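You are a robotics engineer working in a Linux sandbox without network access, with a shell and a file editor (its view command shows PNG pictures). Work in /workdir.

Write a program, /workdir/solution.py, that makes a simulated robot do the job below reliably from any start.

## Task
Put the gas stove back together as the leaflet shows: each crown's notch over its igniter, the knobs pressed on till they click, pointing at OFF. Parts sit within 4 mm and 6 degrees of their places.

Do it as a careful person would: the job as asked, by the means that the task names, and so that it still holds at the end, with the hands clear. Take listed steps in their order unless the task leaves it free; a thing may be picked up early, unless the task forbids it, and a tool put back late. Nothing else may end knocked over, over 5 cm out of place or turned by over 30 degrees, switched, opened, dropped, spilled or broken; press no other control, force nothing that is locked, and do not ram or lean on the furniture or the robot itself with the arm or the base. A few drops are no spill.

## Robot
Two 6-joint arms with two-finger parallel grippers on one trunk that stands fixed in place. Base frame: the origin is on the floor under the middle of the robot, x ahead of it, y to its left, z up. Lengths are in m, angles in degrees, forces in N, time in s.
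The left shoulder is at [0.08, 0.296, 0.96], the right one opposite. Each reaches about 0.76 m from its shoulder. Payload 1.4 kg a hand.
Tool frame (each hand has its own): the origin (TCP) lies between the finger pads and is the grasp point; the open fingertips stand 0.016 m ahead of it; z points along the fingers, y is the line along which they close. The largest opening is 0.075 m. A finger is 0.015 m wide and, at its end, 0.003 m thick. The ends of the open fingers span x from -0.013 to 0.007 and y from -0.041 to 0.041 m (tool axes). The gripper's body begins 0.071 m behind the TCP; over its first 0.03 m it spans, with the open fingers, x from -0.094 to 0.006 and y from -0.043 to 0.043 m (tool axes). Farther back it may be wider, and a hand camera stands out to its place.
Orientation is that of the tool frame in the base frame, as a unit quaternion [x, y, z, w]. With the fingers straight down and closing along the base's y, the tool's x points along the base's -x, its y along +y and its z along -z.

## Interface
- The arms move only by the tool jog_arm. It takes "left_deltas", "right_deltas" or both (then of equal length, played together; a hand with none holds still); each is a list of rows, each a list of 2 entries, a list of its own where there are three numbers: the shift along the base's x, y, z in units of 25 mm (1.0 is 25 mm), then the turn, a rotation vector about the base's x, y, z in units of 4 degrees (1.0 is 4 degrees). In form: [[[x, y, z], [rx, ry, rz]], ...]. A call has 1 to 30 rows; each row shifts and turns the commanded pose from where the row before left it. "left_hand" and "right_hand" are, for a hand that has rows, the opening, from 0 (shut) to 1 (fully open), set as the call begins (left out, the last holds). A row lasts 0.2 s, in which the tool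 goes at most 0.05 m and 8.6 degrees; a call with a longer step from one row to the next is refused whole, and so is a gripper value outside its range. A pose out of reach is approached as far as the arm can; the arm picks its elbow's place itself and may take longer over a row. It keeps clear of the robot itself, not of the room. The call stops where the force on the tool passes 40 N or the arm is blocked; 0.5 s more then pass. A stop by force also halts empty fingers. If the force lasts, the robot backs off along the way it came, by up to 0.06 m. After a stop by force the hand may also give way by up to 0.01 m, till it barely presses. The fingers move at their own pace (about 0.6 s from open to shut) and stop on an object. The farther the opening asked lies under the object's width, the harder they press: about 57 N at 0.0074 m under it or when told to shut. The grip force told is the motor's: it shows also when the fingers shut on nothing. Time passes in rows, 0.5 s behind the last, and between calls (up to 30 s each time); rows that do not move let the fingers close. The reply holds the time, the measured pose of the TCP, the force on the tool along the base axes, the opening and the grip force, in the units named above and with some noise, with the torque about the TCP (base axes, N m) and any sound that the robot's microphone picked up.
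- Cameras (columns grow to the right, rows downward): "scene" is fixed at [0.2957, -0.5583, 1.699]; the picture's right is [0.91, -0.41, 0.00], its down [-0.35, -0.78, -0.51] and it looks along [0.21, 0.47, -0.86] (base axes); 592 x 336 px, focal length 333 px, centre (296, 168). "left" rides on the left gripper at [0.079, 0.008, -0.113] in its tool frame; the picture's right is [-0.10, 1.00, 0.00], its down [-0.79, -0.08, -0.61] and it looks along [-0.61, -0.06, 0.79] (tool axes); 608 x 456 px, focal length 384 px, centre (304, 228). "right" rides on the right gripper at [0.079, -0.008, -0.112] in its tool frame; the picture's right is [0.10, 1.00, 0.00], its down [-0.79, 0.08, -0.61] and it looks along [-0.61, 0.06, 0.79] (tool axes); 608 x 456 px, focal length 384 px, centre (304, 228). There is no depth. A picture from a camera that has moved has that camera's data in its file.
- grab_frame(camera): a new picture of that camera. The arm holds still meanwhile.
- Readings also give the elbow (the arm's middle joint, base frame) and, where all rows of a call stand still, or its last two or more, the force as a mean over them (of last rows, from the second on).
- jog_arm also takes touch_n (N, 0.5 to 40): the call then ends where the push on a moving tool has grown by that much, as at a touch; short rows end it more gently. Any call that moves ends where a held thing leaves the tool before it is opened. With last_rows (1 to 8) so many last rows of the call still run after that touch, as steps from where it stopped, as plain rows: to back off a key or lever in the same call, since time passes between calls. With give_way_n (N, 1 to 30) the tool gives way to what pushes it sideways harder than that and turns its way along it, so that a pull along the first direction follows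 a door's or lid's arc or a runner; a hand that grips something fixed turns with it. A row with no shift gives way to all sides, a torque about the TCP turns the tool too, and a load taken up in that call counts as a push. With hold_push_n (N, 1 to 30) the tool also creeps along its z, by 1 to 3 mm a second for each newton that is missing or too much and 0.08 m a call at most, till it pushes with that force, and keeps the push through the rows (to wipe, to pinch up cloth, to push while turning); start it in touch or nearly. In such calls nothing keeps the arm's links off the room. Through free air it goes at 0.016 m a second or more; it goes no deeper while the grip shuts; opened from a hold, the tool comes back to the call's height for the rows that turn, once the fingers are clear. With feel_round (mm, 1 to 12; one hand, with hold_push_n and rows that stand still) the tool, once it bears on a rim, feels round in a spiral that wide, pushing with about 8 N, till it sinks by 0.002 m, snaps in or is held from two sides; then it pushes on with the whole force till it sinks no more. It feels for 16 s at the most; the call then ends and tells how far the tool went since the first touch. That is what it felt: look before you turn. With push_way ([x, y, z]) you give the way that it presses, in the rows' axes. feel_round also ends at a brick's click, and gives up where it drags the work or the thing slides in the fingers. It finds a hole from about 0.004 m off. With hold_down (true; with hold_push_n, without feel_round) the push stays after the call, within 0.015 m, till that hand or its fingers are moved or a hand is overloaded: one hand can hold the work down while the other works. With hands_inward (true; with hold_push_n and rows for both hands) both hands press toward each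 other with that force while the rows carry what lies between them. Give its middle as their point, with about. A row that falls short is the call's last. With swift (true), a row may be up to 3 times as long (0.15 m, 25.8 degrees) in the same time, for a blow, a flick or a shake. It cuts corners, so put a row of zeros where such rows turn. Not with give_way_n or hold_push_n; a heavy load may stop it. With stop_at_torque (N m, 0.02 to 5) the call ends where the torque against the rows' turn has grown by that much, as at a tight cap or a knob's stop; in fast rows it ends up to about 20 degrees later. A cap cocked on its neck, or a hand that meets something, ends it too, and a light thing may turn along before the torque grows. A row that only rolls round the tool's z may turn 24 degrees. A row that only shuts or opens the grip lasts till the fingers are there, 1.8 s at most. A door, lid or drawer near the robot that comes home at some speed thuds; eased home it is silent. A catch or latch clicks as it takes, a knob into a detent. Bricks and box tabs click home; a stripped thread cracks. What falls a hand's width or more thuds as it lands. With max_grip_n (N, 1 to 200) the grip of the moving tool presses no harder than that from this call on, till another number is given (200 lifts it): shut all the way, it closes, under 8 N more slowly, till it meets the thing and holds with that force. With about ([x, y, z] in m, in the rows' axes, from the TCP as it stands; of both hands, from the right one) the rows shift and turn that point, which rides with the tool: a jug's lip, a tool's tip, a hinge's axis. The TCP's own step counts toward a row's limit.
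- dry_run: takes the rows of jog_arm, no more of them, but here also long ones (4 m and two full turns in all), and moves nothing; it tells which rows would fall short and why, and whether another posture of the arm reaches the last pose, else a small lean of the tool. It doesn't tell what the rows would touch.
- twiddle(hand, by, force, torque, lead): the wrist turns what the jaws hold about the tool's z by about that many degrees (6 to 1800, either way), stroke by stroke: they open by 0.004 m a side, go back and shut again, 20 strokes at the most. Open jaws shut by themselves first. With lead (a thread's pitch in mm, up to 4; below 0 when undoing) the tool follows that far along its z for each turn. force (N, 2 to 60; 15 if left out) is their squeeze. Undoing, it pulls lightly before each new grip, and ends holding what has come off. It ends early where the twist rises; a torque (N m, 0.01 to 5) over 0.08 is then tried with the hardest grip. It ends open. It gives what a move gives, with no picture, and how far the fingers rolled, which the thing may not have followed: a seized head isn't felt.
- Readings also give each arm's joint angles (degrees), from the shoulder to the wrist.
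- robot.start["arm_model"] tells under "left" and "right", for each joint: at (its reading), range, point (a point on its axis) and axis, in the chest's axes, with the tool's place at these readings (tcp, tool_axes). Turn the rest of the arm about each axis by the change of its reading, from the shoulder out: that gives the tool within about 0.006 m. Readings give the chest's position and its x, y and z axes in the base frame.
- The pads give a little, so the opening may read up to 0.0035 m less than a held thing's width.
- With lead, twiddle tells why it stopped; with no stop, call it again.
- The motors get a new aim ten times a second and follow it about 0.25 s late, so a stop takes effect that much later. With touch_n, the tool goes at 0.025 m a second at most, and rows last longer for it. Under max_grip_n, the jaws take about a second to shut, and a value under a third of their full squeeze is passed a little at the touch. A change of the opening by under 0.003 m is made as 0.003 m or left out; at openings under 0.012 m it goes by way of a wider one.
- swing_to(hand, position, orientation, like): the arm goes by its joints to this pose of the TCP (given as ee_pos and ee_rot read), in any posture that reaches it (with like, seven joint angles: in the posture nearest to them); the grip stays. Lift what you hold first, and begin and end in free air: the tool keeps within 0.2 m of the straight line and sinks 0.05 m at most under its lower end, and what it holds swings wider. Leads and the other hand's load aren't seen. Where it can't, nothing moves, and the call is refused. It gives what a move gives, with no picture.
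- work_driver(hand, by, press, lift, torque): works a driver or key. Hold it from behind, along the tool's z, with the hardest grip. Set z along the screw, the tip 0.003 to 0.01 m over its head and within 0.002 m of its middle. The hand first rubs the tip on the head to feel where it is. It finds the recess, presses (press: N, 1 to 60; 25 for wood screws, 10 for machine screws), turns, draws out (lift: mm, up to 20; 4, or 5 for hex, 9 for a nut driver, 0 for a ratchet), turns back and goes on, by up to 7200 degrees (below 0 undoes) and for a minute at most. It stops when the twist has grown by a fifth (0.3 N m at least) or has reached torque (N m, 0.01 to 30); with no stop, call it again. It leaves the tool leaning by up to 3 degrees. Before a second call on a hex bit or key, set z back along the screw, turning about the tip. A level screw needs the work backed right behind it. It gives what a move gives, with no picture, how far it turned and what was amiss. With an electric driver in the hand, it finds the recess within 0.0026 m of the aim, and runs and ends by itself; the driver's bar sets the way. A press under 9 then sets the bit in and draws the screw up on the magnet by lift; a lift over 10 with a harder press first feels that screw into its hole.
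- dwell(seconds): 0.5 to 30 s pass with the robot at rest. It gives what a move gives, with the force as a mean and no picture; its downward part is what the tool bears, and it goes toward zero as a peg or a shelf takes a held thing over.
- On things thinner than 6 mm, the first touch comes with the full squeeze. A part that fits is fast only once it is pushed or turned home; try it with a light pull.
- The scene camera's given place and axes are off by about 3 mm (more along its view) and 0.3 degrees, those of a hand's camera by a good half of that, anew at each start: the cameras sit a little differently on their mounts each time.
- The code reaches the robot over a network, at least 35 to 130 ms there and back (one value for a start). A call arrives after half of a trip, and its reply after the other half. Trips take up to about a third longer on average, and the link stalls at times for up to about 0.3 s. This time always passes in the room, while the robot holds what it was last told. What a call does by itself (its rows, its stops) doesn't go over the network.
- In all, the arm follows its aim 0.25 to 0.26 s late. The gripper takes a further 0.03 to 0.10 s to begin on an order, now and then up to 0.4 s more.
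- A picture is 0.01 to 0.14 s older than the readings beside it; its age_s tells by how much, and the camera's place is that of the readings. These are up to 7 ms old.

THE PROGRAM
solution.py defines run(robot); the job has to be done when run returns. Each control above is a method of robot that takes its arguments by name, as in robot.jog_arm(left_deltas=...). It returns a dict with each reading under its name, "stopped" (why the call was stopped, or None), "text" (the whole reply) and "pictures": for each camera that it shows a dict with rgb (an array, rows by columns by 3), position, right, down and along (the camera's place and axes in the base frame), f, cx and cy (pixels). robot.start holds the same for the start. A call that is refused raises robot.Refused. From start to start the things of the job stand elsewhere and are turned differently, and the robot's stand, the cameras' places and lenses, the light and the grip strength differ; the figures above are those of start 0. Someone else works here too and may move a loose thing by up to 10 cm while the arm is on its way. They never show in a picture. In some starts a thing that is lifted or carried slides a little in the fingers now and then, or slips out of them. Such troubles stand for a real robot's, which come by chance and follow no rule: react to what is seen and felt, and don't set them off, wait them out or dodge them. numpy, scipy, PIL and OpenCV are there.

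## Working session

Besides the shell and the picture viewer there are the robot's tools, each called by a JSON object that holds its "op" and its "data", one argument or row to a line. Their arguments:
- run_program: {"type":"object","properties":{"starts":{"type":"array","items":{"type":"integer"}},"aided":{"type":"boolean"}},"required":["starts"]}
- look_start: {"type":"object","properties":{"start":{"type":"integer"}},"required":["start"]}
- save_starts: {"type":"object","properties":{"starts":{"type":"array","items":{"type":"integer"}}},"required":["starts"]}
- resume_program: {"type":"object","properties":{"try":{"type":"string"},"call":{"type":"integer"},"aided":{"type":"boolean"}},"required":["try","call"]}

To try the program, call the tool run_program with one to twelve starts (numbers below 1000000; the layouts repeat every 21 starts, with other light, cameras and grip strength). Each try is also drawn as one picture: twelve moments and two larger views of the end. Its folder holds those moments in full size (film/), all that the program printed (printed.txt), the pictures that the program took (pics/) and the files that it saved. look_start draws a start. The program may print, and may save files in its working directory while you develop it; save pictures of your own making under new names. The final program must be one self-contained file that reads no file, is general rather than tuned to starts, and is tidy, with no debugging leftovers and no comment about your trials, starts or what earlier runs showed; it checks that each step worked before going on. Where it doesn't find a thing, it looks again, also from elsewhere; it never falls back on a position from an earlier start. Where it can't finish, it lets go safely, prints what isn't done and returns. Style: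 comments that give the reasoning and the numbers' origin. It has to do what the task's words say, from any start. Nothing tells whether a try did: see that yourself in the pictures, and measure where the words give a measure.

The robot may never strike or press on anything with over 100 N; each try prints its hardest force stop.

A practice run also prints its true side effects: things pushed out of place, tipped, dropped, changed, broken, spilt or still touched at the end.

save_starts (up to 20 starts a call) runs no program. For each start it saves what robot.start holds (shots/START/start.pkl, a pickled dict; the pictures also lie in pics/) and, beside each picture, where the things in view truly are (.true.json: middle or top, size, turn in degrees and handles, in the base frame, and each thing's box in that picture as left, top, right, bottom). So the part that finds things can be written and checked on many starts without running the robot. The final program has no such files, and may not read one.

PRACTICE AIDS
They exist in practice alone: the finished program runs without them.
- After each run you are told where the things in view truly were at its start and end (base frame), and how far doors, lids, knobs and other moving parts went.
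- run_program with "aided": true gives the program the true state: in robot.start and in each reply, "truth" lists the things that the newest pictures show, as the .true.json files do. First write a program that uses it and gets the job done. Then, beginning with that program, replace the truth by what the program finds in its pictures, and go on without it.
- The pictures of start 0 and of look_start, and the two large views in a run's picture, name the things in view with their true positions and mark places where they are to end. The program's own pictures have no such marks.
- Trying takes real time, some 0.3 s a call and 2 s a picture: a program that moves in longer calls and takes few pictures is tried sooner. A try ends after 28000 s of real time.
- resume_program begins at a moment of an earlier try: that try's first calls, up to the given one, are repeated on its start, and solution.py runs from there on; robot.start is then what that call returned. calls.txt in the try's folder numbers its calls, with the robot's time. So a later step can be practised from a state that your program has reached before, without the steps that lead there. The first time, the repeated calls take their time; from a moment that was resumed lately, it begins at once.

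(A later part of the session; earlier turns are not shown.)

```bash
cd /workdir; cat src/a_head.py src/b_shapes.py
```

```text
"""Puts a three-burner gas stove together: crowns, caps, pan supports, knobs."""
import cv2
import numpy as np
from numpy.linalg import inv, norm
from scipy.ndimage import gaussian_filter1d
from scipy.optimize import least_squares
from scipy.spatial.transform import Rotation

MM = 0.001
X, Y, Z = 0, 1, 2


class GiveUp(Exception):
    """A step that cannot be done; the text says which."""


class Upset(Exception):
    """A move that went otherwise than planned, after which the step is begun anew."""


# ---------------------------------------------------------------- poses (4 x 4)

def shift(x=0.0, y=0.0, z=0.0):
    """A pure shift; arrays give a stack of poses."""
    t = np.stack(np.broadcast_arrays(x, y, z), -1)
    T = np.tile(np.eye(4), t.shape[:-1] + (1, 1))
    T[..., :3, 3] = t
    return T


def turn(axis, degrees):
    """A pure turn about X, Y or Z; an array gives a stack of poses."""
    a = np.radians(degrees)
    T = np.tile(np.eye(4), np.shape(a) + (1, 1))
    i, j = (axis + 1) % 3, (axis + 2) % 3
    T[..., i, i] = T[..., j, j] = np.cos(a)
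    T[..., j, i], T[..., i, j] = np.sin(a), -np.sin(a)
    return T


def pose(rotation, position):
    T = np.eye(4)
    T[:3, :3], T[:3, 3] = rotation.as_matrix(), position
    return T


def from_twist(v):
    """The pose of a shift (m) and a rotation vector (rad)."""
    return pose(Rotation.from_rotvec(v[3:]), v[:3])


def to_twist(T):
    return np.concatenate([T[..., :3, 3], Rotation.from_matrix(T[..., :3, :3]).as_rotvec()], -1)


def adjoint(T):
    """Carries a twist from the axes of T into the axes that T is given in."""
    R = T[:3, :3]
    return np.block([[R, np.cross(T[:3, 3], R.T).T], [np.zeros((3, 3)), R]])


def spread(mm, degrees):
    """Standard deviations of a twist, from mm and degrees (one figure or three each)."""
    return np.r_[np.ones(3) * mm * MM, np.radians(np.ones(3) * degrees)]


def apply(T, points):
    return np.asarray(points) @ T[:3, :3].T + T[:3, 3]


def unit(v):
    return v / (norm(v, axis=-1, keepdims=True) + 1e-12)


def wrap(degrees, period=360):
    return (degrees + period / 2) % period - period / 2


def yaw_of(T):
    return np.degrees(np.arctan2(T[1, 0] - T[0, 1], T[0, 0] + T[1, 1]))


def tilt_of(T):
    return np.degrees(np.arccos(np.clip(T[2, 2], -1, 1)))


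def level(x, y, z, yaw):
    return shift(x, y, z) @ turn(Z, yaw)


# ---------------------------------------------------------------- shapes
#
# A solid is a box (x0, x1, y0, y1, z0, z1) or an upright cylinder (x, y, r, z0, z1).
# An edge sample is a row: point (3), tangent (3), contrast. Contrast +1 says that it is
# brighter to the right of the tangent as the camera sees it, -1 darker, 0 just different.

def solids(*in_mm):
    return [np.array(s, float) * MM for s in in_mm]


def corners(s):
    """Points whose hull is the solid."""
    if len(s) == 5:
        return np.vstack([ring(*s[:3], z, 16, 0)[:, :3] for z in s[3:]])
    return np.array([(x, y, z) for x in s[:2] for y in s[2:4] for z in s[4:]])


def line(a, b, count, contrast, trim=0.1):
    a, b = np.array(a, float), np.array(b, float)
    along = np.linspace(trim, 1 - trim, count + 2)[1:-1, None]
    return np.c_[a + (b - a) * along, np.tile(unit(b - a), (count, 1)), np.full(count, contrast)]


def ring(x, y, r, z, count, contrast):
    a = (np.arange(count) + 0.5) * 2 * np.pi / count
    c, s = np.cos(a), np.sin(a)
    return np.c_[x + r * c, y + r * s, np.full(count, z), -s, c, 0 * a, np.full(count, contrast)]


def rectangle(x0, x1, y0, y1):
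    """Its sides as pairs of corners, anticlockwise."""
    points = np.array([(x0, y0), (x1, y0), (x1, y1), (x0, y1)])
    return list(zip(points, np.roll(points, -1, 0)))


def rightward(edges, eye):
    """Unit vectors square to the line of sight, to the right of each tangent."""
    return unit(np.cross(edges[:, :3] - eye, edges[:, 3:6]))


def hidden(points, eye, bodies, margin=0.0):
    """Which of the points have one of the solids between them and the eye."""
    ray = eye - points
    ray = np.where(np.abs(ray) < 1e-9, 1e-9, ray)
    result = np.zeros(len(points), bool)
    for s in bodies:
        if len(s) == 5:
            off = points[:, :2] - s[:2]
            a, b = (ray[:, :2] ** 2).sum(1), (off * ray[:, :2]).sum(1)
            half = np.sqrt(np.maximum(b * b - a * ((off ** 2).sum(1) - (s[2] + margin) ** 2), 0))
            first = np.c_[(-b - half) / a, (s[3] - margin - points[:, 2]) / ray[:, 2]]
            last = np.c_[(-b + half) / a, (s[4] + margin - points[:, 2]) / ray[:, 2]]
        else:
            first, last = (s[0::2] - margin - points) / ray, (s[1::2] + margin - points) / ray
        enter, leave = np.minimum(first, last).max(1), np.maximum(first, last).min(1)
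        result |= np.minimum(leave, 1) > np.maximum(enter, 0) + 1e-6
    return result


def contour(s, eye, step):
    """The outline of one solid as seen from the eye, with the outside to the right."""
    if len(s) == 5:
        x, y, r, z0, z1 = s
        rim = ring(x, y, r, z1, max(12, int(2 * np.pi * r / step)), 1)
        near = ((eye[:2] - rim[:, :2]) * (rim[:, :2] - s[:2])).sum(1) > 0
        rim[:, 2] = np.where(near, z0 if eye[2] > z0 else z1, z1 if eye[2] > z1 else z0)
        pieces, middle = [rim], np.array([x, y, (z0 + z1) / 2])
        toward = eye[:2] - s[:2]
        if norm(toward) > 1.2 * r:
            for side in (1, -1):
                a = np.arctan2(toward[1], toward[0]) + side * np.arccos(r / norm(toward))
                foot = s[:2] + r * np.array([np.cos(a), np.sin(a)])
                pieces.append(line((*foot, z0), (*foot, z1), int(1.5 * (z1 - z0) / step), 1))
    else:
        limits = s.reshape(3, 2)
        pieces, middle = [], limits.mean(1)
        facing = np.c_[eye < limits[:, 0], eye > limits[:, 1]]
        for k, m, n in np.ndindex(3, 2, 2):
            i, j = (k + 1) % 3, (k + 2) % 3
            if facing[i, m] != facing[j, n]:
                ends = np.empty((2, 3))
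                ends[:, k], ends[:, i], ends[:, j] = limits[k], limits[i, m], limits[j, n]
                pieces.append(line(*ends, max(1, int(np.ptp(limits[k]) / step)), 1, 0.03))
    edges = np.vstack(pieces)
    edges[((edges[:, :3] - middle) * rightward(edges, eye)).sum(1) < 0, 3:6] *= -1
    return edges


def silhouette(bodies, eye, step, rounding=0.0, contrast=1):
    """The outline of the solids together, their edges rounded by that radius."""
    cores = [s + rounding * np.array((0, 0, -1, 1, -1) if len(s) == 5 else (1, -1) * 3) for s in bodies]
    edges = np.vstack([contour(s, eye, step) for s in cores])
    out = rightward(edges, eye)
    edges[:, :3] += rounding * out
    edges[:, 6] = contrast
    # Keep a sample only where the background shows 1.5 mm beside it.
    return edges[~hidden(2 * (edges[:, :3] + 1.5 * MM * out) - eye, eye, bodies)]


# The parts' sizes are measured from close-ups. Every origin lies under the part's middle.
#   bodies    the solids it is made of
#   rims      circles (radius, height) that give it away in a picture
#   mark      points on its top that show which way it is turned, and points on both sides of them
#   period    the turn after which it looks the same (the planner's step, if it is round)
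#   seat      y and z of its origin on the stove, entry: how far above that it can first touch
#   ways      headings of the hand (about the part's z, from its x) from which it can be gripped
#   tip       where the fingertips go: how far short of its middle, and how high
#   width     what lies between the fingers then
#   weight    in newtons, from how far it makes the arm sag
#   aslant    the tilt at which it may lie after a fall

class Crown:
    """A brass disc on a stub that goes into the burner's cup; its notch lies toward -y."""
    period, height = 360, 22 * MM
    stub, under, bore, chamfer, notch, notch_depth = 9 * MM, 12.1 * MM, 10.7 * MM, 1.0 * MM, 4.1 * MM, 7.3 * MM
    seat, entry, tip = (35 * MM, -3.2 * MM), 12 * MM, (0, 7 * MM)
    # Not with a pad on the notch.
    ways = [way for way in range(0, 360, 10) if abs(wrap(way, 180)) > 25]

    def __init__(self, size, diameter):
        self.name, self.radius, self.width = size + " crown", diameter / 2 * MM, diameter * MM
        self.weight = 2.1 * (diameter / 58) ** 2
        self.aslant = np.degrees(np.arctan2(self.under, self.radius - self.stub))  # on its stub and its rim
        self.rims = [(self.radius, self.height), (self.bore, self.height)]
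        self.mark = np.array([[(x + dx, depth * MM - self.radius - x * x / self.width, self.height)
                               for dx in (-MM, MM) for depth in (2.5, 4, 5.5)] for x in (0, -7 * MM, 7 * MM)])

    @property
    def bodies(self):
        return [np.array((0, 0, self.radius, self.under, self.height)), np.array((0, 0, self.stub, 0, self.under))]

    def edges(self, eye):
        r, top, w, c = self.radius, self.height, self.notch, self.chamfer
        # Brass may be brighter or darker than what lies behind it, so any contrast will do.
        rim = ring(0, 0, r, top, 48, 0)
        rim = rim[((eye[:2] - rim[:, :2]) * rim[:, :2]).sum(1) > 0]
        outer = np.vstack([silhouette(self.bodies, eye, 3 * MM, contrast=0), rim])
        outer = outer[(np.abs(outer[:, X]) > w + MM) | (outer[:, Y] > 0) | (outer[:, Z] < self.under - MM)]
        # The dark of the bore ends at the chamfer's foot, or at its brim where that hides the foot.
        foot, brim = ring(0, 0, self.bore, top - c, 20, 1), ring(0, 0, self.bore + c, top, 20, 1)
        sight = eye - foot[:, :3]
        covered = norm(foot[:, :2] + sight[:, :2] * c / sight[:, Z:], axis=1) > self.bore + c
        mouth, back = -np.sqrt(r * r - w * w), self.notch_depth - r
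        notch = [line((-w, back, top), (w, back, top), 3, 0)] + [line((x, mouth, top), (x, back, top), 3, 0) for x in (-w, w)]
        notch += [line((x, mouth, top), (x, mouth, self.under), 4, 0) for x in (-w, w) if eye[Y] < -0.6 * norm(eye)]
        return np.vstack([outer, np.where(covered[:, None], brim, foot)] + notch)


class Cap:
    """A glossy black disc, rounded above, on a stub that goes into the crown's bore."""
    period, height, mark, aslant = 10, 12 * MM, None, 18
    stub, under, rounding = 8.5 * MM, 5.8 * MM, 1.7 * MM
    seat, entry, tip = (35 * MM, 13 * MM), 6 * MM, (0, 6.3 * MM)
    ways = list(range(0, 360, 10))

    def __init__(self, size, diameter):
        self.name, self.radius, self.width = size + " cap", diameter / 2 * MM, diameter * MM
        self.weight = 1.5 * (diameter / 57) ** 2
        self.rims = [(self.radius, 10 * MM)]

    @property
    def bodies(self):
        return [np.array((0, 0, self.radius, self.under, self.height)), np.array((0, 0, self.stub, 0, self.under))]

    def edges(self, eye):
        # Glare can make its top the brighter side of an edge.
        lower = silhouette(self.bodies, eye, 3 * MM)
        upper = silhouette(self.bodies[:1], eye, 3 * MM, self.rounding, contrast=0)
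        return np.vstack([lower[lower[:, Z] < 9.5 * MM], upper[upper[:, Z] > 9.5 * MM]])


class Support:
    """A square frame that lies in the burner's well, with four posts and four prongs."""
    name, period, radius, height, mark, rims = "pan support", 90, 79 * MM, 43.3 * MM, None, None
    outer, inner, frame, bar, under, reach = 55.8 * MM, 50.4 * MM, 8.3 * MM, 2.9 * MM, 33.1 * MM, 18.2 * MM
    seat, entry, tip, width = (35 * MM, -4.9 * MM), 4.9 * MM, (30 * MM, 33 * MM), 6 * MM
    weight, aslant = 2.6, 14
    ways = [0, 90, 180, 270]  # by the nearest prong

    @property
    def bodies(self):
        a, b, w = self.inner, self.outer, self.bar
        one = [(-b, b, a, b, 0, self.frame), (-w, w, a, b, 0, self.height), (-w, w, self.reach, b, self.under, self.height)]
        two = one + [(x0, x1, -y1, -y0, z0, z1) for x0, x1, y0, y1, z0, z1 in one]
        return list(np.array(two + [(y0, y1, x0, x1, z0, z1) for x0, x1, y0, y1, z0, z1 in two]))

    def edges(self, eye):
        return silhouette(self.bodies, eye, 7 * MM)


class Knob:
    """A black skirt with a ridge; the white pointer on the ridge lies toward +y."""
    name, period, radius, height = "knob", 360, 18 * MM, 22 * MM
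    skirt, half, length, rounding = 6 * MM, 6.2 * MM, 16.3 * MM, 1.8 * MM
    pointer, pointer_from, pointer_to, pointer_z = 1.45 * MM, 0.6 * MM, 14.3 * MM, 22.4 * MM
    rims = [(radius, 3 * MM)]
    mark = np.array([[(x, y, 22) for y in (4, 6, 8, 10, 12)] for x in (0, -3.6, 3.6)]) * MM
    seat, entry, tip, width = (-75.7 * MM, 3.3 * MM), 10.7 * MM, (0, 9.5 * MM), 12.5 * MM
    weight, aslant = 0.2, 22
    ways = [90, 270]  # by the ridge

    @property
    def bodies(self):
        return [np.array((0, 0, self.radius, 0, self.skirt)),
                np.array((-self.half, self.half, -self.length, self.length, self.skirt, self.height))]

    def edges(self, eye):
        skirt, ridge = self.bodies
        pointer = [line((*a, self.pointer_z), (*b, self.pointer_z), 1 + int(norm(b - a) / (2.5 * MM)), -1)
                   for a, b in rectangle(-self.pointer, self.pointer, self.pointer_from, self.pointer_to)]
        lower, upper = contour(skirt, eye, 2.5 * MM), silhouette([ridge], eye, 2.5 * MM, self.rounding)
        rim = ring(0, 0, self.radius, self.skirt, 32, 0)
        rim = rim[((eye[:2] - rim[:, :2]) * rim[:, :2]).sum(1) > 0.3 * self.radius * norm(eye[:2])]
        outline = np.vstack([lower[~hidden(lower[:, :3], eye, [ridge], MM)], rim,
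                             upper[~hidden(2 * upper[:, :3] - eye, eye, [skirt], MM)]])
        outline[outline[:, Z] > self.skirt / 2, 6] = 0  # glossy like the caps
        return np.vstack([outline] + pointer)


# The leaflet puts the burners large, small, medium from the left.
CROWNS = [Crown("large", 58), Crown("small", 44), Crown("medium", 51)]
CAPS = [Cap("large", 57.3), Cap("small", 43.3), Cap("medium", 50.3)]
SUPPORT, KNOB = Support(), Knob()
KINDS = CROWNS + CAPS + [SUPPORT, KNOB]


class Stove:
    """The bare stove; the origin is in the middle of its deck, x to the right, y to the back."""
    columns = np.array([-135, 0, 135]) * MM
    burner_y, spindle_y = 35 * MM, -75.7 * MM
    well, well_depth = 57.75 * MM, 4.9 * MM
    half_width, half_depth, skirt, height = 209.8 * MM, 110 * MM, 48.7 * MM, 57 * MM
    body = solids((-210, 210, -110, 111, -57, 0))
    cups = solids(*[(x, 35, 14.2, -4.9, 8.7) for x in columns / MM])
    igniters = solids(*[(x, 35 - ahead, 2, -4.9, 16) for x, ahead in zip(columns / MM, (25.7, 19.3, 22.2))])
    collars = solids(*[(x, -75.7, 8.7, 0, 3.25) for x in columns / MM])
    spindles = solids(*[(x, -75.7, 3.2, 3.25, 14) for x in columns / MM])
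    # OFF, MAX and MIN round each spindle: middle of the ink (x, y, z) and half size of a window.
    words = np.array([(x + dx, -75.7 + dy, 0.7, a, b) for x in columns / MM for dx, dy, a, b in
                      ((-0.9, 32.45, 14, 7), (-33.85, 0, 11, 6), (-0.4, -25.9, 10, 6))]) * MM

    def brims(self, column, eye):
        """The strips of deck that hide, from this eye, the foot of what lies in a well."""
        x, y, a, b = self.columns[column], self.burner_y, self.well, self.well + 8 * MM
        strips = [((x - b, x - a, y - b, y + b), eye[X] < x - a), ((x + a, x + b, y - b, y + b), eye[X] > x + a),
                  ((x - b, x + b, y - b, y - a), eye[Y] < y - a)]
        return [np.array((*strip, -self.well_depth, 0)) for strip, between in strips if between]

    def edges(self, eye):
        flat = []
        for x in self.columns:
            for a, b in rectangle(x - self.well, x + self.well, self.burner_y - self.well, self.burner_y + self.well):
                # A wall that faces the eye is as white as the deck: the contrast lies at its foot.
                facing = (eye[:2] - a) @ [a[1] - b[1], b[0] - a[0]] > 0
                flat.append(line((*a, 0), (*b, 0), 10 if facing else 16, 1, 0.05))
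                if facing:
                    flat.append(line((*a, -self.well_depth), (*b, -self.well_depth), 10, 1, 0.05))
        for a, b in rectangle(-self.half_width, self.half_width, -self.half_depth, self.half_depth + 0.9 * MM):
            facing = (eye[:2] - a) @ [b[1] - a[1], a[0] - b[0]] > 0
            z = -self.skirt if facing else 0
            flat.append(line((*a, z), (*b, z), int(norm(b - a) / (13 * MM)), -1, 0.03))
        flat = np.vstack(flat)
        flat = flat[~hidden(flat[:, :3], eye, self.cups, 2 * MM)]
        edges = np.vstack([flat] + [contour(s, eye, 3 * MM) for s in self.cups + self.collars])
        return edges[~hidden(edges[:, :3], eye, self.igniters + self.spindles, 1.5 * MM)]


STOVE = Stove()


class Fingers:
    """The fingertips' outline as the hand's own camera sees it (tool axes)."""
    # Ends of the straight stretches, y counted from the pad: pad's back, pad's end, outside twice.
    STRETCHES = np.array([[(-33.7, 0, -25), (-9.8, 0, 10)], [(-4, 0, 14.3), (5, 0, 14.4)],
                          [(7, 3.1, 10), (7, 7.4, -14)], [(7, 11.75, -24), (7, 19.3, -42)]]) * MM

    def __init__(self, gap):
        self.gap = gap

    def edges(self, eye):
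        out = []
        for side in (1, -1):
            place = lambda points: (points + np.array([0, self.gap / 2, 0])) * [1, side, 1]
            edges = np.vstack([line(*place(ends), int(norm(ends[1] - ends[0]) / (2.5 * MM)), 1, 0) for ends in self.STRETCHES])
            inside = place(np.array([-3, 1, -3]) * MM)
            edges[((edges[:, :3] - inside) * rightward(edges, eye)).sum(1) < 0, 3:6] *= -1
            out.append(edges)
        return np.vstack(out)
```

```bash
cd /workdir; cat src/c_vision.py
```

```text
# ---------------------------------------------------------------- pictures

# What the hand hides of its own camera's picture: corners of a finger (tool axes, y from its
# pad) and of the rack that drives it.
FINGER = np.array([(7, 2.6, 14.4), (7, 7.8, -16), (7, 26.5, -59), (7, 27, -68), (-40, 25, -70),
                   (-60, 0, -63), (-6.8, 0, 14.4), (7, 0, 14.4)]) * MM
RACK = np.array([(5, -35, -66), (5, 26, -66), (5, 26, -85), (5, -35, -85)]) * MM


def camera_pose(picture):
    axes = np.array([picture["right"], picture["down"], picture["along"]]).T
    return pose(Rotation.from_matrix(axes), picture["position"])


def sample(image, pixels):
    pixels = pixels.astype(np.float32)
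    return cv2.remap(image, pixels[..., 0], pixels[..., 1], cv2.INTER_LINEAR, borderMode=cv2.BORDER_REPLICATE)


class View:
    """A hand camera's picture with a mask of what is not to be trusted in it."""

    def __init__(self, picture, arm):
        self.rgb = picture["rgb"].astype(np.float32)
        self.gray = self.rgb @ np.float32([0.2, 0.5, 0.3])
        self.focal, self.centre = picture["f"], np.array([picture["cx"], picture["cy"]]) - 0.5
        self.arm, self.gap = arm, arm.gap
        self.reading = camera_pose(picture) @ inv(arm.given_mount)
        self.unmask()

    @property
    def camera(self):
        return self.arm.true(self.reading) @ self.arm.mount

    def unmask(self, fingers_too=False):
        """Leaves only the picture's border and the hand masked."""
        self.mask = np.pad(np.zeros(np.array(self.gray.shape) - 6, np.uint8), 3, constant_values=1)
        self.mask[-50:] = 1  # the gripper's body
        if not fingers_too:
            hand, near = inv(self.arm.mount), np.sign(self.arm.mount[Y, 3])
            for outline, side in ((FINGER, 1), (FINGER, -1), (RACK, near)):
                self.cover(apply(hand, (outline + [0, self.gap / 2, 0]) * [1, side, 1]), 4, convex=False)

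    def project(self, points):
        return self.focal * points[..., :2] / np.maximum(points[..., 2:], MM) + self.centre

    def clear(self, pixels):
        at = np.clip(pixels.round(), 0, np.array(self.mask.shape[::-1]) - 1).astype(int)
        return self.mask[at[..., 1], at[..., 0]] == 0

    def cover(self, points, margin, convex=True):
        """Masks the polygon of these points (camera axes) and a margin in pixels."""
        if points[:, Z].min() > 10 * MM:
            polygon = self.project(points).round().astype(np.int32)
            polygon = cv2.convexHull(polygon) if convex else polygon
            cv2.fillPoly(self.mask, [polygon], 1)
            cv2.polylines(self.mask, [polygon], True, 1, 2 * margin)

    def cover_solids(self, bodies, T, margin=5):
        """Masks solids whose pose in the camera's axes is T."""
        for s in bodies:
            self.cover(apply(T, corners(s)), margin)

    def cover_parts(self, parts, margin=5):
        for part in parts:
            self.cover_solids(part.kind.bodies, inv(self.camera) @ part.T, margin)

    def trace(self, T, edges):
        """The pixels of the edge samples of a model at pose T, and their normals."""
        points = apply(T, edges[:, :3])
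        pixels = self.project(points)
        along = unit(self.project(points + 0.1 * MM * edges[:, 3:6] @ T[:3, :3].T) - pixels)
        return pixels, np.c_[-along[:, 1], along[:, 0]]

    def seek(self, pixels, normals, contrast, reach):
        """How far along each normal the nearest strong edge lies, and its relative contrast."""
        steps = np.arange(-reach - 6, reach + 6.01, 0.5)
        spots = pixels[:, None] + normals[:, None] * steps[:, None]
        aside = (normals[:, ::-1] * [1, -1])[:, None]
        profile = sum(sample(self.rgb, spots + k * aside) for k in (-1.2, 0, 1.2)) / 3
        slope = 2 * gaussian_filter1d(profile, 1.6, axis=1, order=1)

        def rate(slope):
            # Colour is more blurred than brightness, so it counts only where the contrast is unknown.
            return np.where(contrast[:, None] == 0, norm(slope, axis=2) / np.sqrt(3), slope @ [0.2, 0.5, 0.3] * contrast[:, None])

        # Shadows, glare and wood grain are soft: only what is sharper than 3 pixels tells of an edge.
        score, soft = rate(slope), rate(gaussian_filter1d(slope, 6, axis=1))
        relative = (score - np.maximum(soft, 0)) / (gaussian_filter1d(profile.mean(2), 3, axis=1) + 25)
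        peak = (score[:, 1:-1] > score[:, :-2]) & (score[:, 1:-1] >= score[:, 2:])
        peak &= (np.abs(steps[1:-1]) <= reach) & self.clear(spots[:, 1:-1])
        merit = np.where(peak, relative[:, 1:-1] * np.exp(-0.5 * (steps[1:-1] / (0.8 * reach)) ** 2), 0)
        rows, best = np.arange(len(pixels)), merit.argmax(1) + 1
        a, b, c = (score[rows, best + k] for k in (-1, 0, 1))
        offset = steps[best] + np.clip(0.25 * (a - c) / np.minimum(a - 2 * b + c, -1e-6), -0.5, 0.5)
        return offset, np.where(merit.max(1) > 0, relative[rows, best], 0)

    def find_words(self, T):
        """The printed words that are in plain view, as (point on the stove, pixel) pairs."""
        eye = inv(T)[:3, 3]
        for word in STOVE.words[~hidden(STOVE.words[:, :3], eye, STOVE.spindles, 8 * MM)]:
            distance = norm(eye - word[:3])
            if distance > 0.28 or eye[Z] < 0.33 * distance:
                continue
            xs, ys = np.meshgrid(np.linspace(-1, 1, 57) * word[3], np.linspace(-1, 1, 29) * word[4])
            window = np.stack([xs, ys, 0 * xs], -1) + word[:3]
            pixels = self.project(apply(T, window))
            if not self.clear(pixels).all():
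                continue
            patch = sample(self.gray, pixels)
            paper = cv2.morphologyEx(cv2.GaussianBlur(patch, (0, 0), 1.5), cv2.MORPH_CLOSE, np.ones((21, 21)))
            ink = 1 - patch / (paper + 1)
            darkest = np.percentile(ink, 95)
            if darkest > 0.08:
                weight = np.clip(ink - 0.15 * darkest, 0, None)[..., None]
                yield word[:3], self.project(apply(T, (window * weight).sum((0, 1)) / weight.sum()))


class Fit:
    """A model laid on a picture's edges, starting from the pose T (camera axes).

    sigma says how far the pose may be off along and about the model's own axes. Results:
    T, info (what the picture alone tells of the pose), seen (samples in view) and share
    (the part of them that lies within a pixel of an edge).
    """
    FAINT = 0.014  # relative contrast under which a slope is grain or shading

    def __init__(self, view, model, T, sigma, reaches=(8, 4, 2.5, 2), start=None, axes=np.eye(4)):
        self.T, self.share, self.seen, self.in_view = T if start is None else start, 0.0, 0, 0.0
        stiffness = adjoint(axes).T @ np.diag(sigma ** -2.0) @ adjoint(axes)
        for reach in reaches:
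            edges = model.edges(inv(self.T)[:3, 3])
            pixels, normals = view.trace(self.T, edges)
            usable = view.clear(pixels)
            if usable.sum() < 8:
                return
            edges, pixels, normals = edges[usable], pixels[usable], normals[usable]
            offset, strength = view.seek(pixels, normals, edges[:, 6], reach)
            points, targets = edges[:, :3], pixels + normals * offset[:, None]
            trust = np.clip(strength / self.FAINT - 1, 0, 1)
            if model is STOVE and reach <= 4:
                # A word fixes a point both ways, as well as four edge samples do.
                for point, pixel in view.find_words(self.T):
                    points, targets = np.vstack([points, point, point]), np.vstack([targets, pixel, pixel])
                    normals, trust = np.vstack([normals, np.eye(2)]), np.r_[trust, 4, 4]
            for step in range(5):
                seen = apply(self.T, points)
                miss = ((targets - view.project(seen)) * normals).sum(1)
                gain = np.c_[normals, -(normals * seen[:, :2]).sum(1) / seen[:, Z]] * view.focal / seen[:, Z:]
                gain = gain @ self.T[:3, :3]
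                jacobian = np.c_[gain, np.cross(points, gain)]
                weight = trust / (1 + (miss / max(0.6, 0.5 * reach * 0.7 ** step)) ** 2) ** 2
                self.info = jacobian.T @ (jacobian * weight[:, None])
                pull = jacobian.T @ (weight * miss) + stiffness @ to_twist(inv(self.T) @ T)
                self.T = self.T @ from_twist(np.linalg.solve(self.info + stiffness, pull))
        self.points, self.targets, self.normals, self.weight = points, targets, normals, weight
        self.good = (np.abs(miss) < 1) & (trust > 0.3)
        self.share, self.seen, self.in_view = self.good.mean(), len(points), usable.mean()


class Slider:
    """Finds the small turn of the camera that best lays a model on the picture."""

    def __init__(self, view, reach):
        self.view, self.reach = view, reach
        smooth = cv2.GaussianBlur(np.log(view.gray + 25), (0, 0), 2.5)
        slopes = np.array([cv2.Sobel(smooth, -1, 1, 0), cv2.Sobel(smooth, -1, 0, 1)]) / 8 * (view.mask == 0)
        self.slopes = np.pad(slopes / (norm(slopes, axis=0) + 0.015), ((0, 0), (2 * reach,) * 2, (2 * reach,) * 2))

    def best(self, model, T, rolls=(0,)):
        view, reach = self.view, self.reach
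        edges, tried = model.edges(inv(T)[:3, 3]), []
        for roll in rolls:
            rolled = turn(Z, roll) @ T
            pixels, normals = view.trace(rolled, edges)
            near = (np.abs(pixels - view.centre) < view.centre + reach - 1).all(1)
            score = np.zeros((reach + 1, reach + 1), np.float32)
            for (u, v), n, contrast in zip((pixels[near] + reach).round().astype(int), np.float32(normals[near]), edges[near, 6]):
                patch = self.slopes[:, v:v + 2 * reach + 1:2, u:u + 2 * reach + 1:2]
                match = patch[0] * n[0] + patch[1] * n[1]
                score += (np.maximum(match, 0) if contrast > 0 else np.minimum(match, 0) if contrast else match) ** 2
            down, right = 2 * np.array(np.unravel_index(score.argmax(), score.shape)) - reach
            # Away from the picture's middle a turn shifts things some 10 % farther.
            tried.append((score.max(), from_twist(np.r_[0, 0, 0, -down, right, 0] * 0.9 / view.focal) @ rolled))
        return max(tried, key=lambda entry: entry[0])


def find_mark(view, kind, T):
    """The turn about its z at which the mark of a part at T stands out most, and by how much."""
    turns = np.arange(0, 360, 2)
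    points = np.einsum("tij,knj->tkni", (T @ turn(Z, turns))[:, :3, :3], kind.mark) + T[:3, 3]
    pixels = view.project(points).reshape(len(turns), -1, 2)
    colour = np.log(sample(view.rgb, pixels) + 25).reshape(points.shape)
    score = norm(colour[:, 1:] - colour[:, :1], axis=-1).mean(2).min(1) * view.clear(pixels).all(1)
    score = gaussian_filter1d(score, 1.5, mode="wrap")
    best = turns[score.argmax()]
    return best, score.max() - score[np.abs(wrap(turns - best)) > 30].max()


def fit_standing(view, kind, T, doubt=4):
    """Fits a part that stands upright near T (base frame, doubt in mm), whichever way it is turned."""
    sigma = spread((doubt, doubt, 2), (0.4, 0.4, 8))
    T = inv(view.camera) @ T
    scale = view.focal * MM / max(T[Z, 3], 0.05)  # pixels for a millimetre
    fit, clarity = Fit(view, kind, T, sigma, (max(4, doubt * scale), 4, 2.5)), 0
    if fit.share > 0.3:
        degrees = 0
        if kind.mark is not None:
            degrees, clarity = find_mark(view, kind, fit.T)
        start = fit.T @ turn(Z, degrees)
        fit = Fit(view, kind, T @ turn(Z, yaw_of(inv(T) @ start)), sigma, (4, 2.5, 2), start)
    fit.clarity = clarity
    return fit


def fit_fallen(view, kind, places):
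    """Fits a part that has come to rest within some 5 cm of one of these places, upright or aslant."""
    points = np.vstack([corners(s) for s in kind.bodies])
    tilts = [np.eye(4)] + [turn(Z, way) @ turn(Y, kind.aslant) @ turn(Z, -way) for way in range(0, 360, 30)]
    rests = [shift(z=-apply(tilt, points)[:, Z].min()) @ tilt for tilt in tilts]
    yaws = np.arange(0, kind.period, kind.period / 8) if kind in (SUPPORT, KNOB) else [0]
    slider, back, sigma = Slider(view, 80), inv(view.camera), spread(8, 10)
    tried = [slider.best(kind, back @ place @ rest @ turn(Z, yaw)) for place in places for rest in rests for yaw in yaws]
    tried.sort(key=lambda entry: -entry[0])
    fits = []
    for _, T in tried[:16]:
        fit, clarity = Fit(view, kind, T, sigma, (12, 8, 5, 3)), 0
        if kind.mark is not None:
            degrees, clarity = find_mark(view, kind, fit.T)
            fit.T = fit.T @ turn(Z, degrees)
        fits.append(Fit(view, kind, fit.T, sigma, (5, 3, 2.5, 2)))
        fits[-1].clarity = clarity
    return max(fits, key=lambda fit: fit.share * min(1, fit.in_view / 0.6))


class Overhead:
    """The picture redrawn from above on level planes, to search for parts standing at one height."""
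    CELL, CELLS = 1.5 * MM, 480

    def __init__(self, view, floor):
        self.view, self.floor, self.camera, self.fields = view, floor, view.camera, {}
        ahead = unit(self.camera[:2, Z] + self.camera[:2, Y])
        self.origin = self.camera[:2, 3] + 0.22 * ahead - self.CELL * self.CELLS / 2

    def field(self, height):
        """Each cell's edge as a complex number: twice its direction, of size up to 1; and where it is seen."""
        if height not in self.fields:
            xs, ys = np.meshgrid(*(self.origin[:, None] + self.CELL * np.arange(self.CELLS)))
            points = apply(inv(self.camera), np.stack([xs, ys, np.full_like(xs, self.floor + height)], -1))
            pixels = self.view.project(points)
            # Farther off than 2.2 times the camera's height the view is too flat to tell anything.
            seen = self.view.clear(pixels) & (norm(points, axis=-1) < 2.2 * (self.camera[Z, 3] - self.floor))
            smooth = cv2.GaussianBlur(np.log(sample(self.view.rgb, pixels) + 25), (0, 0), 0.8)
            slope = (cv2.Sobel(smooth, -1, 1, 0) + 1j * cv2.Sobel(smooth, -1, 0, 1)) / 8
            edge = (slope ** 2).mean(2) / ((np.abs(slope) ** 2).mean(2) + 0.03 ** 2) * seen
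            self.fields[height] = edge, seen.astype(np.float32)
        return self.fields[height]

    def match(self, edges):
        """How well level edge samples fit at each cell, from -1 to 1."""
        total = weight = 0
        for height in np.unique(edges[:, Z]):
            own, (edge, seen) = edges[edges[:, Z] == height], self.field(height)
            size = int(np.abs(own[:, :2]).max() / self.CELL) + 2
            kernel = np.zeros((2 * size + 1,) * 2, np.complex64)
            columns, rows = (own[:, :2] / self.CELL).round().astype(int).T + size
            np.add.at(kernel, (rows, columns), -(own[:, 3] + 1j * own[:, 4]) ** 2)
            correlate = lambda image, part: cv2.filter2D(np.float32(image), -1, np.float32(part), borderType=cv2.BORDER_CONSTANT)
            total = total + correlate(edge.real, kernel.real) + correlate(edge.imag, kernel.imag)
            weight = weight + correlate(seen, np.abs(kernel))
        return total / np.maximum(weight, 0.75 * len(edges))

    def candidates(self, kind, count=4):
        """Poses (base frame) at which the outline of this kind of part shows best."""
        if kind.rims:
            yaws, shapes = [0], [np.vstack([ring(0, 0, r, z, int(4000 * r), 0) for r, z in kind.rims])]
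        else:
            yaws = np.arange(0, kind.period, 5)
            sides = np.vstack([line((*a, kind.frame / 2), (*b, kind.frame / 2), 50, 0, 0)
                               for half in (kind.inner - MM, kind.outer + MM) for a, b in rectangle(-half, half, -half, half)])
            shapes = [np.c_[apply(turn(Z, yaw), sides[:, :3]), apply(turn(Z, yaw), sides[:, 3:6])] for yaw in yaws]
        scores = np.array([self.match(shape) for shape in shapes])
        best = scores.max(0)
        rows, columns = np.nonzero((best == cv2.dilate(best, np.ones((21, 21)))) & (best > 0.3))
        order = np.argsort(-best[rows, columns])[:count]
        return [level(*(self.origin + self.CELL * np.array([c, r])), self.floor, yaws[scores[:, r, c].argmax()])
                for r, c in zip(rows[order], columns[order])]
```

```bash
cd /workdir; cat src/d_arm.py src/e_world.py src/f_plan.py
```

```text
# ---------------------------------------------------------------- arms

# Link lengths and the forearm's crank (degrees), read off robot.start["arm_model"].
HIP, UPPER_ARM, FOREARM, WRIST, CRANK = 0.02, 0.264, 0.2523, 0.074, 13.8
WRIST_TO_TCP = shift(0.0445, 0, 0.1663)
OPEN, PADS_GIVE = 75 * MM, 4 * MM
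# Swivel, shoulder, elbow, pitch, side, roll: a few degrees inside what the robot will do.
LOWEST = np.array([-120, -88, 34, -83, -85, -117])
HIGHEST = np.array([120, 118, 172, 83, 85, 117])
STIFFNESS = np.array([70, 70, 70, 8.7, 8.7, 8.7])  # N m per radian, from force against command
PLAY = 7 * MM  # how far friction alone lets a command run ahead of the hand


def hand_pose(position, heading, lean):
    """Fingers down, closing square to the heading, then leaning toward the heading."""
    return shift(*position) @ turn(Z, heading) @ turn(Y, 180 - np.asarray(lean))


class Arm:
    # The gap between read and true pose: an offset for each joint (degrees), a share of its
    # travel, sag of shoulder and elbow, and a twist of the tool. These are their spreads.
    ERROR_SPREAD = np.r_[0.7, 0.7, 0.7, 3, 3, 3, [0.01] * 6, 1.5, 1.5, spread(2.5, 0.3)]

    def __init__(self, robot, name):
        self.robot, self.name = robot, name
        self.side = 1 if name == "left" else -1
        start = robot.start
        self.base = np.array(start["chest position"]) + [*start["arm_model"][name]["point"][0][:2], 0]
        self.clicks, self.load = 0, None
        self.held = self.source = None  # the load's pose in the hand; the hand's pose when it took it
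        self.note(start)
        self.given_mount = self.mount = inv(self.reading) @ camera_pose(start["pictures"][name])
        self.errors = np.zeros(len(self.ERROR_SPREAD))
        self.mount_share = 0.6

    def note(self, reply):
        self.reply = reply
        self.reading = pose(Rotation.from_quat(reply[self.name + "_ee_rot"]), reply[self.name + "_ee_pos"])
        self.gap, self.force = reply[self.name + "_finger_gap"], np.array(reply[self.name + "_force"])
        self.clicks += any(word in str(reply.get("heard")) for word in ("snap", "click"))

    def forward(self, q):
        q = np.moveaxis(q, -1, 0)
        return (shift(*self.base) @ turn(Z, q[0]) @ shift(HIP) @ turn(Y, q[1]) @ shift(z=UPPER_ARM)
                @ turn(Y, q[2] - CRANK) @ shift(z=FOREARM) @ turn(Y, q[3] + CRANK) @ shift(z=WRIST)
                @ turn(X, q[4]) @ turn(Z, q[5]) @ WRIST_TO_TCP)

    def joints(self, T):
        """Joint angles for a pose, elbow up; out of reach gives a straight elbow."""
        wrist = (T @ inv(WRIST_TO_TCP))[..., :3, 3] - self.base
        swivel = np.degrees(np.arctan2(wrist[..., Y], wrist[..., X]))
        R = turn(Z, -swivel) @ T
        pitch = np.arctan2(R[..., 0, 2], -R[..., 2, 2])
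        out = np.hypot(wrist[..., X], wrist[..., Y]) - HIP - WRIST * np.sin(pitch)
        up = wrist[..., Z] + WRIST * np.cos(pitch)
        bend = np.arccos(np.clip((out ** 2 + up ** 2 - UPPER_ARM ** 2 - FOREARM ** 2) / (2 * UPPER_ARM * FOREARM), -1, 1))
        shoulder = np.degrees(np.arctan2(out, up) - np.arctan2(FOREARM * np.sin(bend), UPPER_ARM + FOREARM * np.cos(bend)))
        elbow = np.degrees(bend) + CRANK
        return np.stack([swivel, shoulder, elbow, 180 - np.degrees(pitch) - shoulder - elbow,
                         np.degrees(np.arcsin(np.clip(-R[..., 1, 2], -1, 1))),
                         np.degrees(np.arctan2(R[..., 1, 0], R[..., 1, 1]))], -1)

    def true(self, reading, errors=None):
        """Where the hand truly is when it reads so."""
        e = self.errors if errors is None else errors
        q = self.joints(reading)
        fixed = q + e[:6] + e[6:12] * (q - [0, 45, 85, 20, 0, 0])
        lever = FOREARM * np.sin(np.radians(q[..., 1] + q[..., 2] - CRANK))
        fixed[..., 1] += e[12] * (lever + UPPER_ARM * np.sin(np.radians(q[..., 1])) - 0.4)
        fixed[..., 2] += e[13] * (lever - 0.2)
        return self.forward(fixed) @ inv(self.forward(q)) @ reading @ from_twist(e[14:])

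    def reading_for(self, T):
        """What must be read for the hand to be truly at T."""
        reading = T
        for _ in range(4):
            reading = reading @ inv(self.true(reading)) @ T
        return reading

    @property
    def pose(self):
        return self.true(self.reading)

    def slack(self, T):
        """Degrees to the nearest joint limit at the true pose T; below 0 it is out of reach."""
        q = self.joints(self.reading_for(T))
        return np.minimum(q - LOWEST, HIGHEST - q).min(-1)

    def azimuth(self, point):
        return np.degrees(np.arctan2(point[Y] - self.base[Y], point[X] - self.base[X]))

    def raised(self, T, height):
        """The pose T lifted to that height, and drawn in toward the shoulder as far as that takes."""
        inward = unit(self.base[:2] - T[:2, 3]) * np.arange(0, 0.2, 0.005)[:, None]
        tried = shift(*inward.T, max(0, height - T[Z, 3])) @ T
        return tried[np.minimum(self.slack(tried), min(2, self.slack(T))).argmax()]

    def leg(self, here, there, straight, pace=1.0):
        """Readings from one true pose to another, along a line or by the joints, easing in and out."""
        here, there = self.reading_for(here), self.reading_for(there)
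        step = to_twist(inv(here) @ there)
        first, last = self.joints(here), self.joints(there)

        def path(count):
            shares = (1 - np.cos(np.linspace(0, np.pi, count + 1))) / 2
            if straight:
                return np.array([here @ from_twist(share * step) for share in shares])
            return self.forward(first + shares[:, None] * (last - first))

        # A row may go 50 mm and 8.6 degrees; pace 1 stays a fifth under that.
        fine = path(20)
        rates = to_twist(inv(fine[:-1]) @ fine[1:])
        need = 20 * max(norm(rates[:, :3], axis=1).max() / 0.04, np.degrees(norm(rates[:, 3:], axis=1).max()) / 7)
        return path(int(np.ceil(need / pace)) + 1)

    def glide(self, here, there):
        """Readings from one to another close by, in rows of at most 12 mm or 3 degrees."""
        step = to_twist(inv(here) @ there)
        return [here @ from_twist(share * step) for share in np.linspace(0, 1, 3 + int(norm(step / spread(12, 3))))]

    def play(self, path, opening=None, rest=1, **options):
        """Shifts and turns the command as from each of these readings to the next."""
        path = np.array(path)
        rows = np.zeros((len(path) - 1 + rest, 2, 3))
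        if len(path) > 1:
            turns = Rotation.from_matrix(path[1:, :3, :3] @ path[:-1, :3, :3].transpose(0, 2, 1))
            rows[:len(turns)] = np.stack([np.diff(path[:, :3, 3], axis=0) / 0.025, turns.as_rotvec(degrees=True) / 4], 1)
        if opening is not None:
            options[self.name + "_hand"] = float(np.clip(opening / OPEN, 0, 1))
        for first in range(0, len(rows), 30):
            self.note(self.robot.jog_arm(**{self.name + "_deltas": rows[first:first + 30].tolist()}, **options))
            if self.load:
                self.load.T = self.pose @ self.held
                if self.gap < self.load.kind.width - PADS_GIVE:
                    self.load = None
                    raise Upset("slipped out")
            if self.reply["stopped"] or any("out of reach" in key for key in self.reply):
                return False
        return True

    def go(self, T, straight=True, pace=1.0, **options):
        return self.play(self.leg(self.pose, T, straight, pace), **options)

    def set_fingers(self, opening):
        return self.play([self.reading], opening, rest=4)

    def winding(self, force):
        """The change of command that makes the soft joints exert that much more force (base axes).

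        A command that merely lay lower would also push outward, by three quarters as much.
        """
        q = self.joints(self.reading)
        levers = (self.forward(q + np.degrees(1e-4) * np.eye(6)) - self.forward(q))[:, :3, 3] / 1e-4
        return self.forward(q + np.degrees(levers @ force / STIFFNESS)) @ inv(self.forward(q))

    def exert(self, force, rest=0):
        return self.play(self.glide(self.reading, self.winding(force) @ self.reading), rest=rest)

    def rise(self, height):
        return self.go(shift(z=height) @ self.pose, pace=0.3)

    def lower(self, T, force=1.0):
        """Comes down on the true pose T, or on what is in the way; returns how far above T it ends.

        The steps shrink, as friction would swallow one that goes back up, and each corrects
        sideways. Where the hand stays behind, it pushes with up to that force, then eases off.
        """
        aim = command = self.reading
        lead = polishes = 0
        for _ in range(40):
            here = self.pose
            above = here[Z, 3] - T[Z, 3]
            miss = to_twist(inv(here) @ shift(z=above) @ T)
            # The hand gives some 5 mm for a newton.
            push = max(0, lead - PLAY) / ((self.winding((0, 0, 1)) @ here)[Z, 3] - here[Z, 3])
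            aim = shift(z=self.reading[Z, 3] - aim[Z, 3]) @ aim
            if push > force:
                break
            if above > 0.7 * MM:
                step = np.clip(max(0.4 * above, 0.3 * lead), 1.2 * MM, 12 * MM)
            elif norm(miss[:3]) > 0.7 * MM and polishes < 4 and not push:
                step, polishes = 0, polishes + 1
            else:
                break
            if not push:
                aim = aim @ from_twist(0.7 * miss)  # the whole miss would swing to and fro
            previous, command = command, self.winding((0, 0, -push)) @ shift(z=-min(lead, PLAY) - step) @ aim
            if not self.play(self.glide(previous, command), rest=2):
                return self.pose[Z, 3] - T[Z, 3]
            lead += step - (here[Z, 3] - self.pose[Z, 3])
        if push:
            self.play(self.glide(command, aim), rest=2)
        return self.pose[Z, 3] - T[Z, 3]

    def press(self, newtons):
        """Pushes straight down by the robot's own force control, and stays so."""
        return self.play([self.reading], rest=20, hold_push_n=newtons, push_way=[0, 0, -1])

    def relax(self):
        """Takes back a push, so that the hand stays put when it opens; by stages, so as never to pull."""
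        self.press(1)
        for _ in range(3):
            self.exert(0.6 * self.force, rest=3)

    def look(self):
        return View(self.robot.grab_frame(camera=self.name)["pictures"][self.name], self)

    def check_mount(self, view):
        """Corrects the camera's place on the hand by where the open fingers show in its picture."""
        view.unmask(fingers_too=True)
        fit = Fit(view, Fingers(view.gap), inv(self.given_mount), spread(1.7, 0.2), (16, 10, 6, 3, 2))
        if fit.share > self.mount_share:
            self.mount, self.mount_share = inv(fit.T), fit.share
        view.unmask()


# ---------------------------------------------------------------- the stove as a calibration target

class Sighting:
    """The stove's pose in a hand's camera, and how much it says about the hand's pose."""

    def __init__(self, view, fit):
        self.arm, self.reading, self.T = view.arm, view.reading, fit.T
        carry = adjoint(self.arm.mount @ fit.T)
        # Beyond the picture's own doubt, the arm's model leaves about 0.6 mm and 0.15 degrees.
        doubt = carry @ inv(fit.info + np.diag(spread(50, 10) ** -2)) @ carry.T + np.diag(spread(0.6, 0.15) ** 2)
        self.whiten = inv(np.linalg.cholesky(doubt))


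def calibrate(arms, sightings, stove):
    """Fits the arms' errors and the level stove's pose to all sightings; returns that pose."""
    count = len(Arm.ERROR_SPREAD)
    groups = []
    for k, arm in enumerate(arms):
        own = [s for s in sightings if s.arm is arm]
        if own:
            groups.append((arm, slice(4 + k * count, 4 + (k + 1) * count), np.array([s.reading for s in own]),
                           inv(arm.mount @ np.array([s.T for s in own])), np.array([s.whiten for s in own])))

    def residuals(x):
        terms = [x[4:]]
        for arm, part, readings, hands, whiten in groups:
            miss = to_twist(inv(arm.true(readings, x[part] * Arm.ERROR_SPREAD)) @ level(*x[:4]) @ hands)
            miss = (whiten @ miss[..., None])[..., 0]
            # A sighting that is far out counts the less for it.
            terms.append((miss / (1 + (miss ** 2).sum(1, keepdims=True) / 25) ** 0.25).ravel())
        return np.concatenate(terms)

    guess = np.concatenate([stove[:3, 3], [yaw_of(stove)]] + [arm.errors / Arm.ERROR_SPREAD for arm in arms])
    x = least_squares(residuals, guess, x_scale="jac", ftol=1e-4, max_nfev=15).x
    for arm, part, *_ in groups:
        arm.errors = x[part] * Arm.ERROR_SPREAD
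    return level(*x[:4])


def search_stove(view, yaws):
    """Tries the stove at many places in front of the robot; returns the best fit or None."""
    slider, back = Slider(view, 60), inv(view.camera)
    tried = [slider.best(STOVE, back @ level(x, y, z, yaw), (-3, 3))
             for x in (0.5, 0.57, 0.64, 0.71) for y in (-0.2, -0.07, 0.06, 0.19) for z in (0.77, 0.82) for yaw in yaws]
    tried.sort(key=lambda entry: -entry[0])
    fits = [Fit(view, STOVE, T, spread(40, 8), (16, 12, 8, 5, 3, 2)) for _, T in tried[:12]]
    best = max(fits, key=lambda fit: fit.share ** 2 * fit.seen)
    return best if best.share > 0.6 and best.seen > 150 else None


# ---------------------------------------------------------------- planning

LEANS = np.array([0, 10, 20, 25, 30, 35, 40, 45, 50, 55, 60])  # far places are reached only with leaning fingers
HOVER = 25 * MM  # over a grip; the fingertips then pass 10 mm over any part
WRISTWARD = -15 * MM  # along the tool's z, where the fingertips end and the rest of the hand begins
REGRIP = 6  # what setting a part down on the way counts for, against the terms of effort()


class Part:
    """A part and its pose; merit says how well it was seen, clarity how well its mark was."""

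    def __init__(self, kind, T, merit=1.0, clarity=np.inf):
        self.kind, self.T, self.merit, self.clarity = kind, T, merit, clarity

    def apart(self, other):
        return norm(self.T[:2, 3] - other.T[:2, 3])


def hand_points(arm, gap):
    """Points all over the underside of a hand (tool axes): fingers, body, camera and its bar."""
    def along(outline):
        return np.vstack([np.linspace(a, b, 2 + int(norm(b - a) / (8 * MM)))[1:] for a, b in zip(outline, np.roll(outline, 1, 0))])

    finger = along(FINGER + [0, gap / 2, 0])
    body = along(np.array([(7, 45, -70), (7, -45, -70), (-94, -45, -70), (-94, 45, -70)]) * MM)[::2]
    camera = apply(arm.mount, [np.array([x, y, z]) * MM for x in (-18, -6, 6, 18) for y, z in ((-18, 3), (-18, -11), (-18, -25), (0, 3))])
    return np.vstack([finger, finger * [1, -1, 1], body, camera, np.linspace((0, 0, -0.11), arm.mount[:3, 3], 6)])


def part_points(kind):
    """Points on the underside of a part."""
    if kind is SUPPORT:
        return np.vstack([line((*a, 0), (*b, 0), 12, 0, -0.08) for a, b in rectangle(*[-kind.outer, kind.outer] * 2)])[:, :3]
    return np.vstack([ring(*s[:4], 16, 0)[:, :3] for s in kind.bodies if len(s) == 5])


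class Room:
    """How high things stand, cell by cell: the trunk, the stove, the leaflet behind it, the parts."""
    CELL, ORIGIN, SHAPE = 2 * MM, np.array([0, -0.9]), (900, 550)
    MARGINS = np.array([2, 4, 8, 14]) * MM
    TRUNK, LEAFLET = solids((-200, 130, -340, 340, 0, 1000)), solids((-230, 230, 130, 350, 0, 300))

    def __init__(self, stove, parts):
        # Fingertips go near the table on purpose, so it counts as 10 mm lower than it is.
        self.table = stove[Z, 3] - STOVE.height
        height = np.full(self.SHAPE, self.table - 10 * MM, np.float32)
        things = [(self.TRUNK, np.eye(4)), (STOVE.body + STOVE.cups + STOVE.igniters + STOVE.spindles + self.LEAFLET, stove)]
        hulls = [apply(T, corners(s)) for bodies, T in things + [(p.kind.bodies, p.T) for p in parts] for s in bodies]
        for hull in sorted(hulls, key=lambda hull: hull[:, Z].max()):
            cv2.fillConvexPoly(height, cv2.convexHull(self.cells(hull)), float(hull[:, Z].max()))
        widths = 2 * (self.MARGINS / self.CELL).round().astype(int) + 1
        self.layers = [cv2.dilate(height, cv2.getStructuringElement(cv2.MORPH_ELLIPSE, (w, w))) for w in widths]

    def cells(self, points):
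        return np.clip(((points[..., :2] - self.ORIGIN) / self.CELL).round(), 0, np.array(self.SHAPE[::-1]) - 1).astype(np.int32)

    def clearance(self, poses, points):
        """How far the points, riding with each pose, stay from everything; 14 mm at the most."""
        placed = points @ np.swapaxes(poses[..., :3, :3], -1, -2) + poses[..., None, :3, 3]
        cells = self.cells(placed)
        return np.max([np.minimum(margin, (placed[..., Z] - layer[cells[..., 1], cells[..., 0]]).min(-1))
                       for margin, layer in zip(self.MARGINS, self.layers)], 0)


def route(arm, room, there, points, pace):
    """The lowest way up, across and down to a pose that keeps the points clear of the room."""
    here, tried = arm.pose, []
    wanted = min(room.clearance(np.array([here, there]), points).min(), 12 * MM)
    # It ends going down by 12 mm or more, which takes up the joints' friction for the steps after it.
    for height in min(here[Z, 3], there[Z, 3]) + np.arange(12, 250, 15) * MM:
        up, over = arm.raised(here, height), arm.raised(there, height)
        legs = [(here, up, True), (up, over, False), (over, there, True)]
        rising, across, falling = (room.clearance(arm.true(arm.leg(*leg, 0.15)), points).min() for leg in legs)
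        tried.append((min(rising - wanted, falling - wanted, across - 12 * MM), legs))
        if tried[-1][0] > -0.1 * MM:
            break
    legs = max(tried, key=lambda entry: round(entry[0], 4))[1]
    return np.vstack([arm.leg(*leg, pace)[min(k, 1):] for k, leg in enumerate(legs)])


def vantage(arm, room, point, distance, aside=0, least_lean=-5):
    """The steepest free pose in reach that shows the point in the clear, 24 degrees off the fingers' line."""
    looking = hand_pose(point, arm.azimuth(point) + aside, np.arange(least_lean, 60, 5))
    for away in distance + np.array([0, 30, 60]) * MM:
        tried = looking @ shift(away * 0.407 - 0.079, 0, 0.1125 - away * 0.914)
        good = (arm.slack(tried) > 2) & (room.clearance(tried, hand_points(arm, OPEN)) > 10 * MM)
        if good.any():
            return tried[good.argmax()]
    return None


def opening_for(kind):
    return min(OPEN, kind.width + 18 * MM)


def grips_of(kind):
    """The hand's poses on a part, for every 10 degrees of heading and every lean.

    A leaning fingertip's lowest corner lies 6.5 mm beside the TCP and 16 mm ahead of it.
    """
    way, lean = np.meshgrid(np.arange(0, 360, 10), LEANS, indexing="ij")
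    return (turn(Z, way) @ shift(-kind.tip[0], 0, kind.tip[1]) @ turn(Y, 180 - lean)
            @ shift(-6.5 * MM * np.minimum(1, lean / 25), 0, -16 * MM))


def effort(arm, room, hands, points):
    """How awkward these poses are: near joint limits or other things, leaning, or rolled far.

    With the elbow nearly straight, every small move throws the hand about by some millimetres.
    """
    slack = np.minimum(arm.slack(hands), arm.slack(shift(z=HOVER + 10 * MM) @ hands))
    clear = room.clearance(hands, points)
    over_table = hands[..., Z, :3] @ points.T + hands[..., Z, 3:] - room.table
    free = (clear > 3 * MM) & (over_table > np.where(points[:, Z] < WRISTWARD, 10 * MM, 2 * MM)).all(-1)
    cost = 18 / np.maximum(slack, 1) + 15 * MM / np.maximum(clear, MM) + LEANS / 25 + (arm.joints(hands)[..., 5] / 90) ** 2
    return np.where((slack > 1) & free, cost, np.inf)


def plan(arms, room, part, goal, spots):
    """The best next move of a part toward its goal: cost, arm, grip, where to, and whether that is the goal.

    Where no one grip serves both ends, the part is set down at one of the spots, turned as
    suits the next grip, which may be the other arm's.
    """
    kind = part.kind
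    grips, ways = grips_of(kind), np.array(kind.ways) // 10
    spots = [spot for spot in spots if room.clearance(spot, np.vstack(
        [ring(0, 0, share * kind.radius, 0, 40, 0)[:, :3] for share in (0.3, 0.7, 1)])) > 7 * MM]
    here, there = [], []
    for arm in arms:
        points = hand_points(arm, opening_for(kind))
        # Round a seat there is room for the fingertips, though less than elsewhere is asked for.
        upper = points[points[:, Z] < WRISTWARD]
        on_stove = part.T[Z, 3] > goal[Z, 3] - STOVE.height / 2
        here.append(effort(arm, room, part.T @ grips[ways], upper if on_stove else points))
        there.append([effort(arm, room, goal @ grips, upper)] + [effort(arm, room, spot @ grips, points) for spot in spots])
    # Axes: place, the part's turn there, arm, way, lean.
    there = np.array(there)[:, :, (np.arange(36)[:, None] + ways) % 36].transpose(1, 2, 0, 3, 4)
    there[0, ..., LEANS > 50] = np.inf  # the camera would see the stove edge on
    left_over = np.full(there.shape[:2] + (1, 1, 1), np.inf)
    left_over[0, ::kind.period // 10] = 0
    for _ in range(2):
        onward = (there + left_over).min((0, 1))
        left_over[1:] = REGRIP + (there[1:] + onward).min((2, 3, 4), keepdims=True)
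    total = np.array(here) + there + left_over
    place, turns, arm, way, lean = np.unravel_index(total.argmin(), total.shape)
    return total.min(), arms[arm], grips[ways[way], lean], ([goal] + spots)[place] @ turn(Z, 10 * turns), place == 0
```

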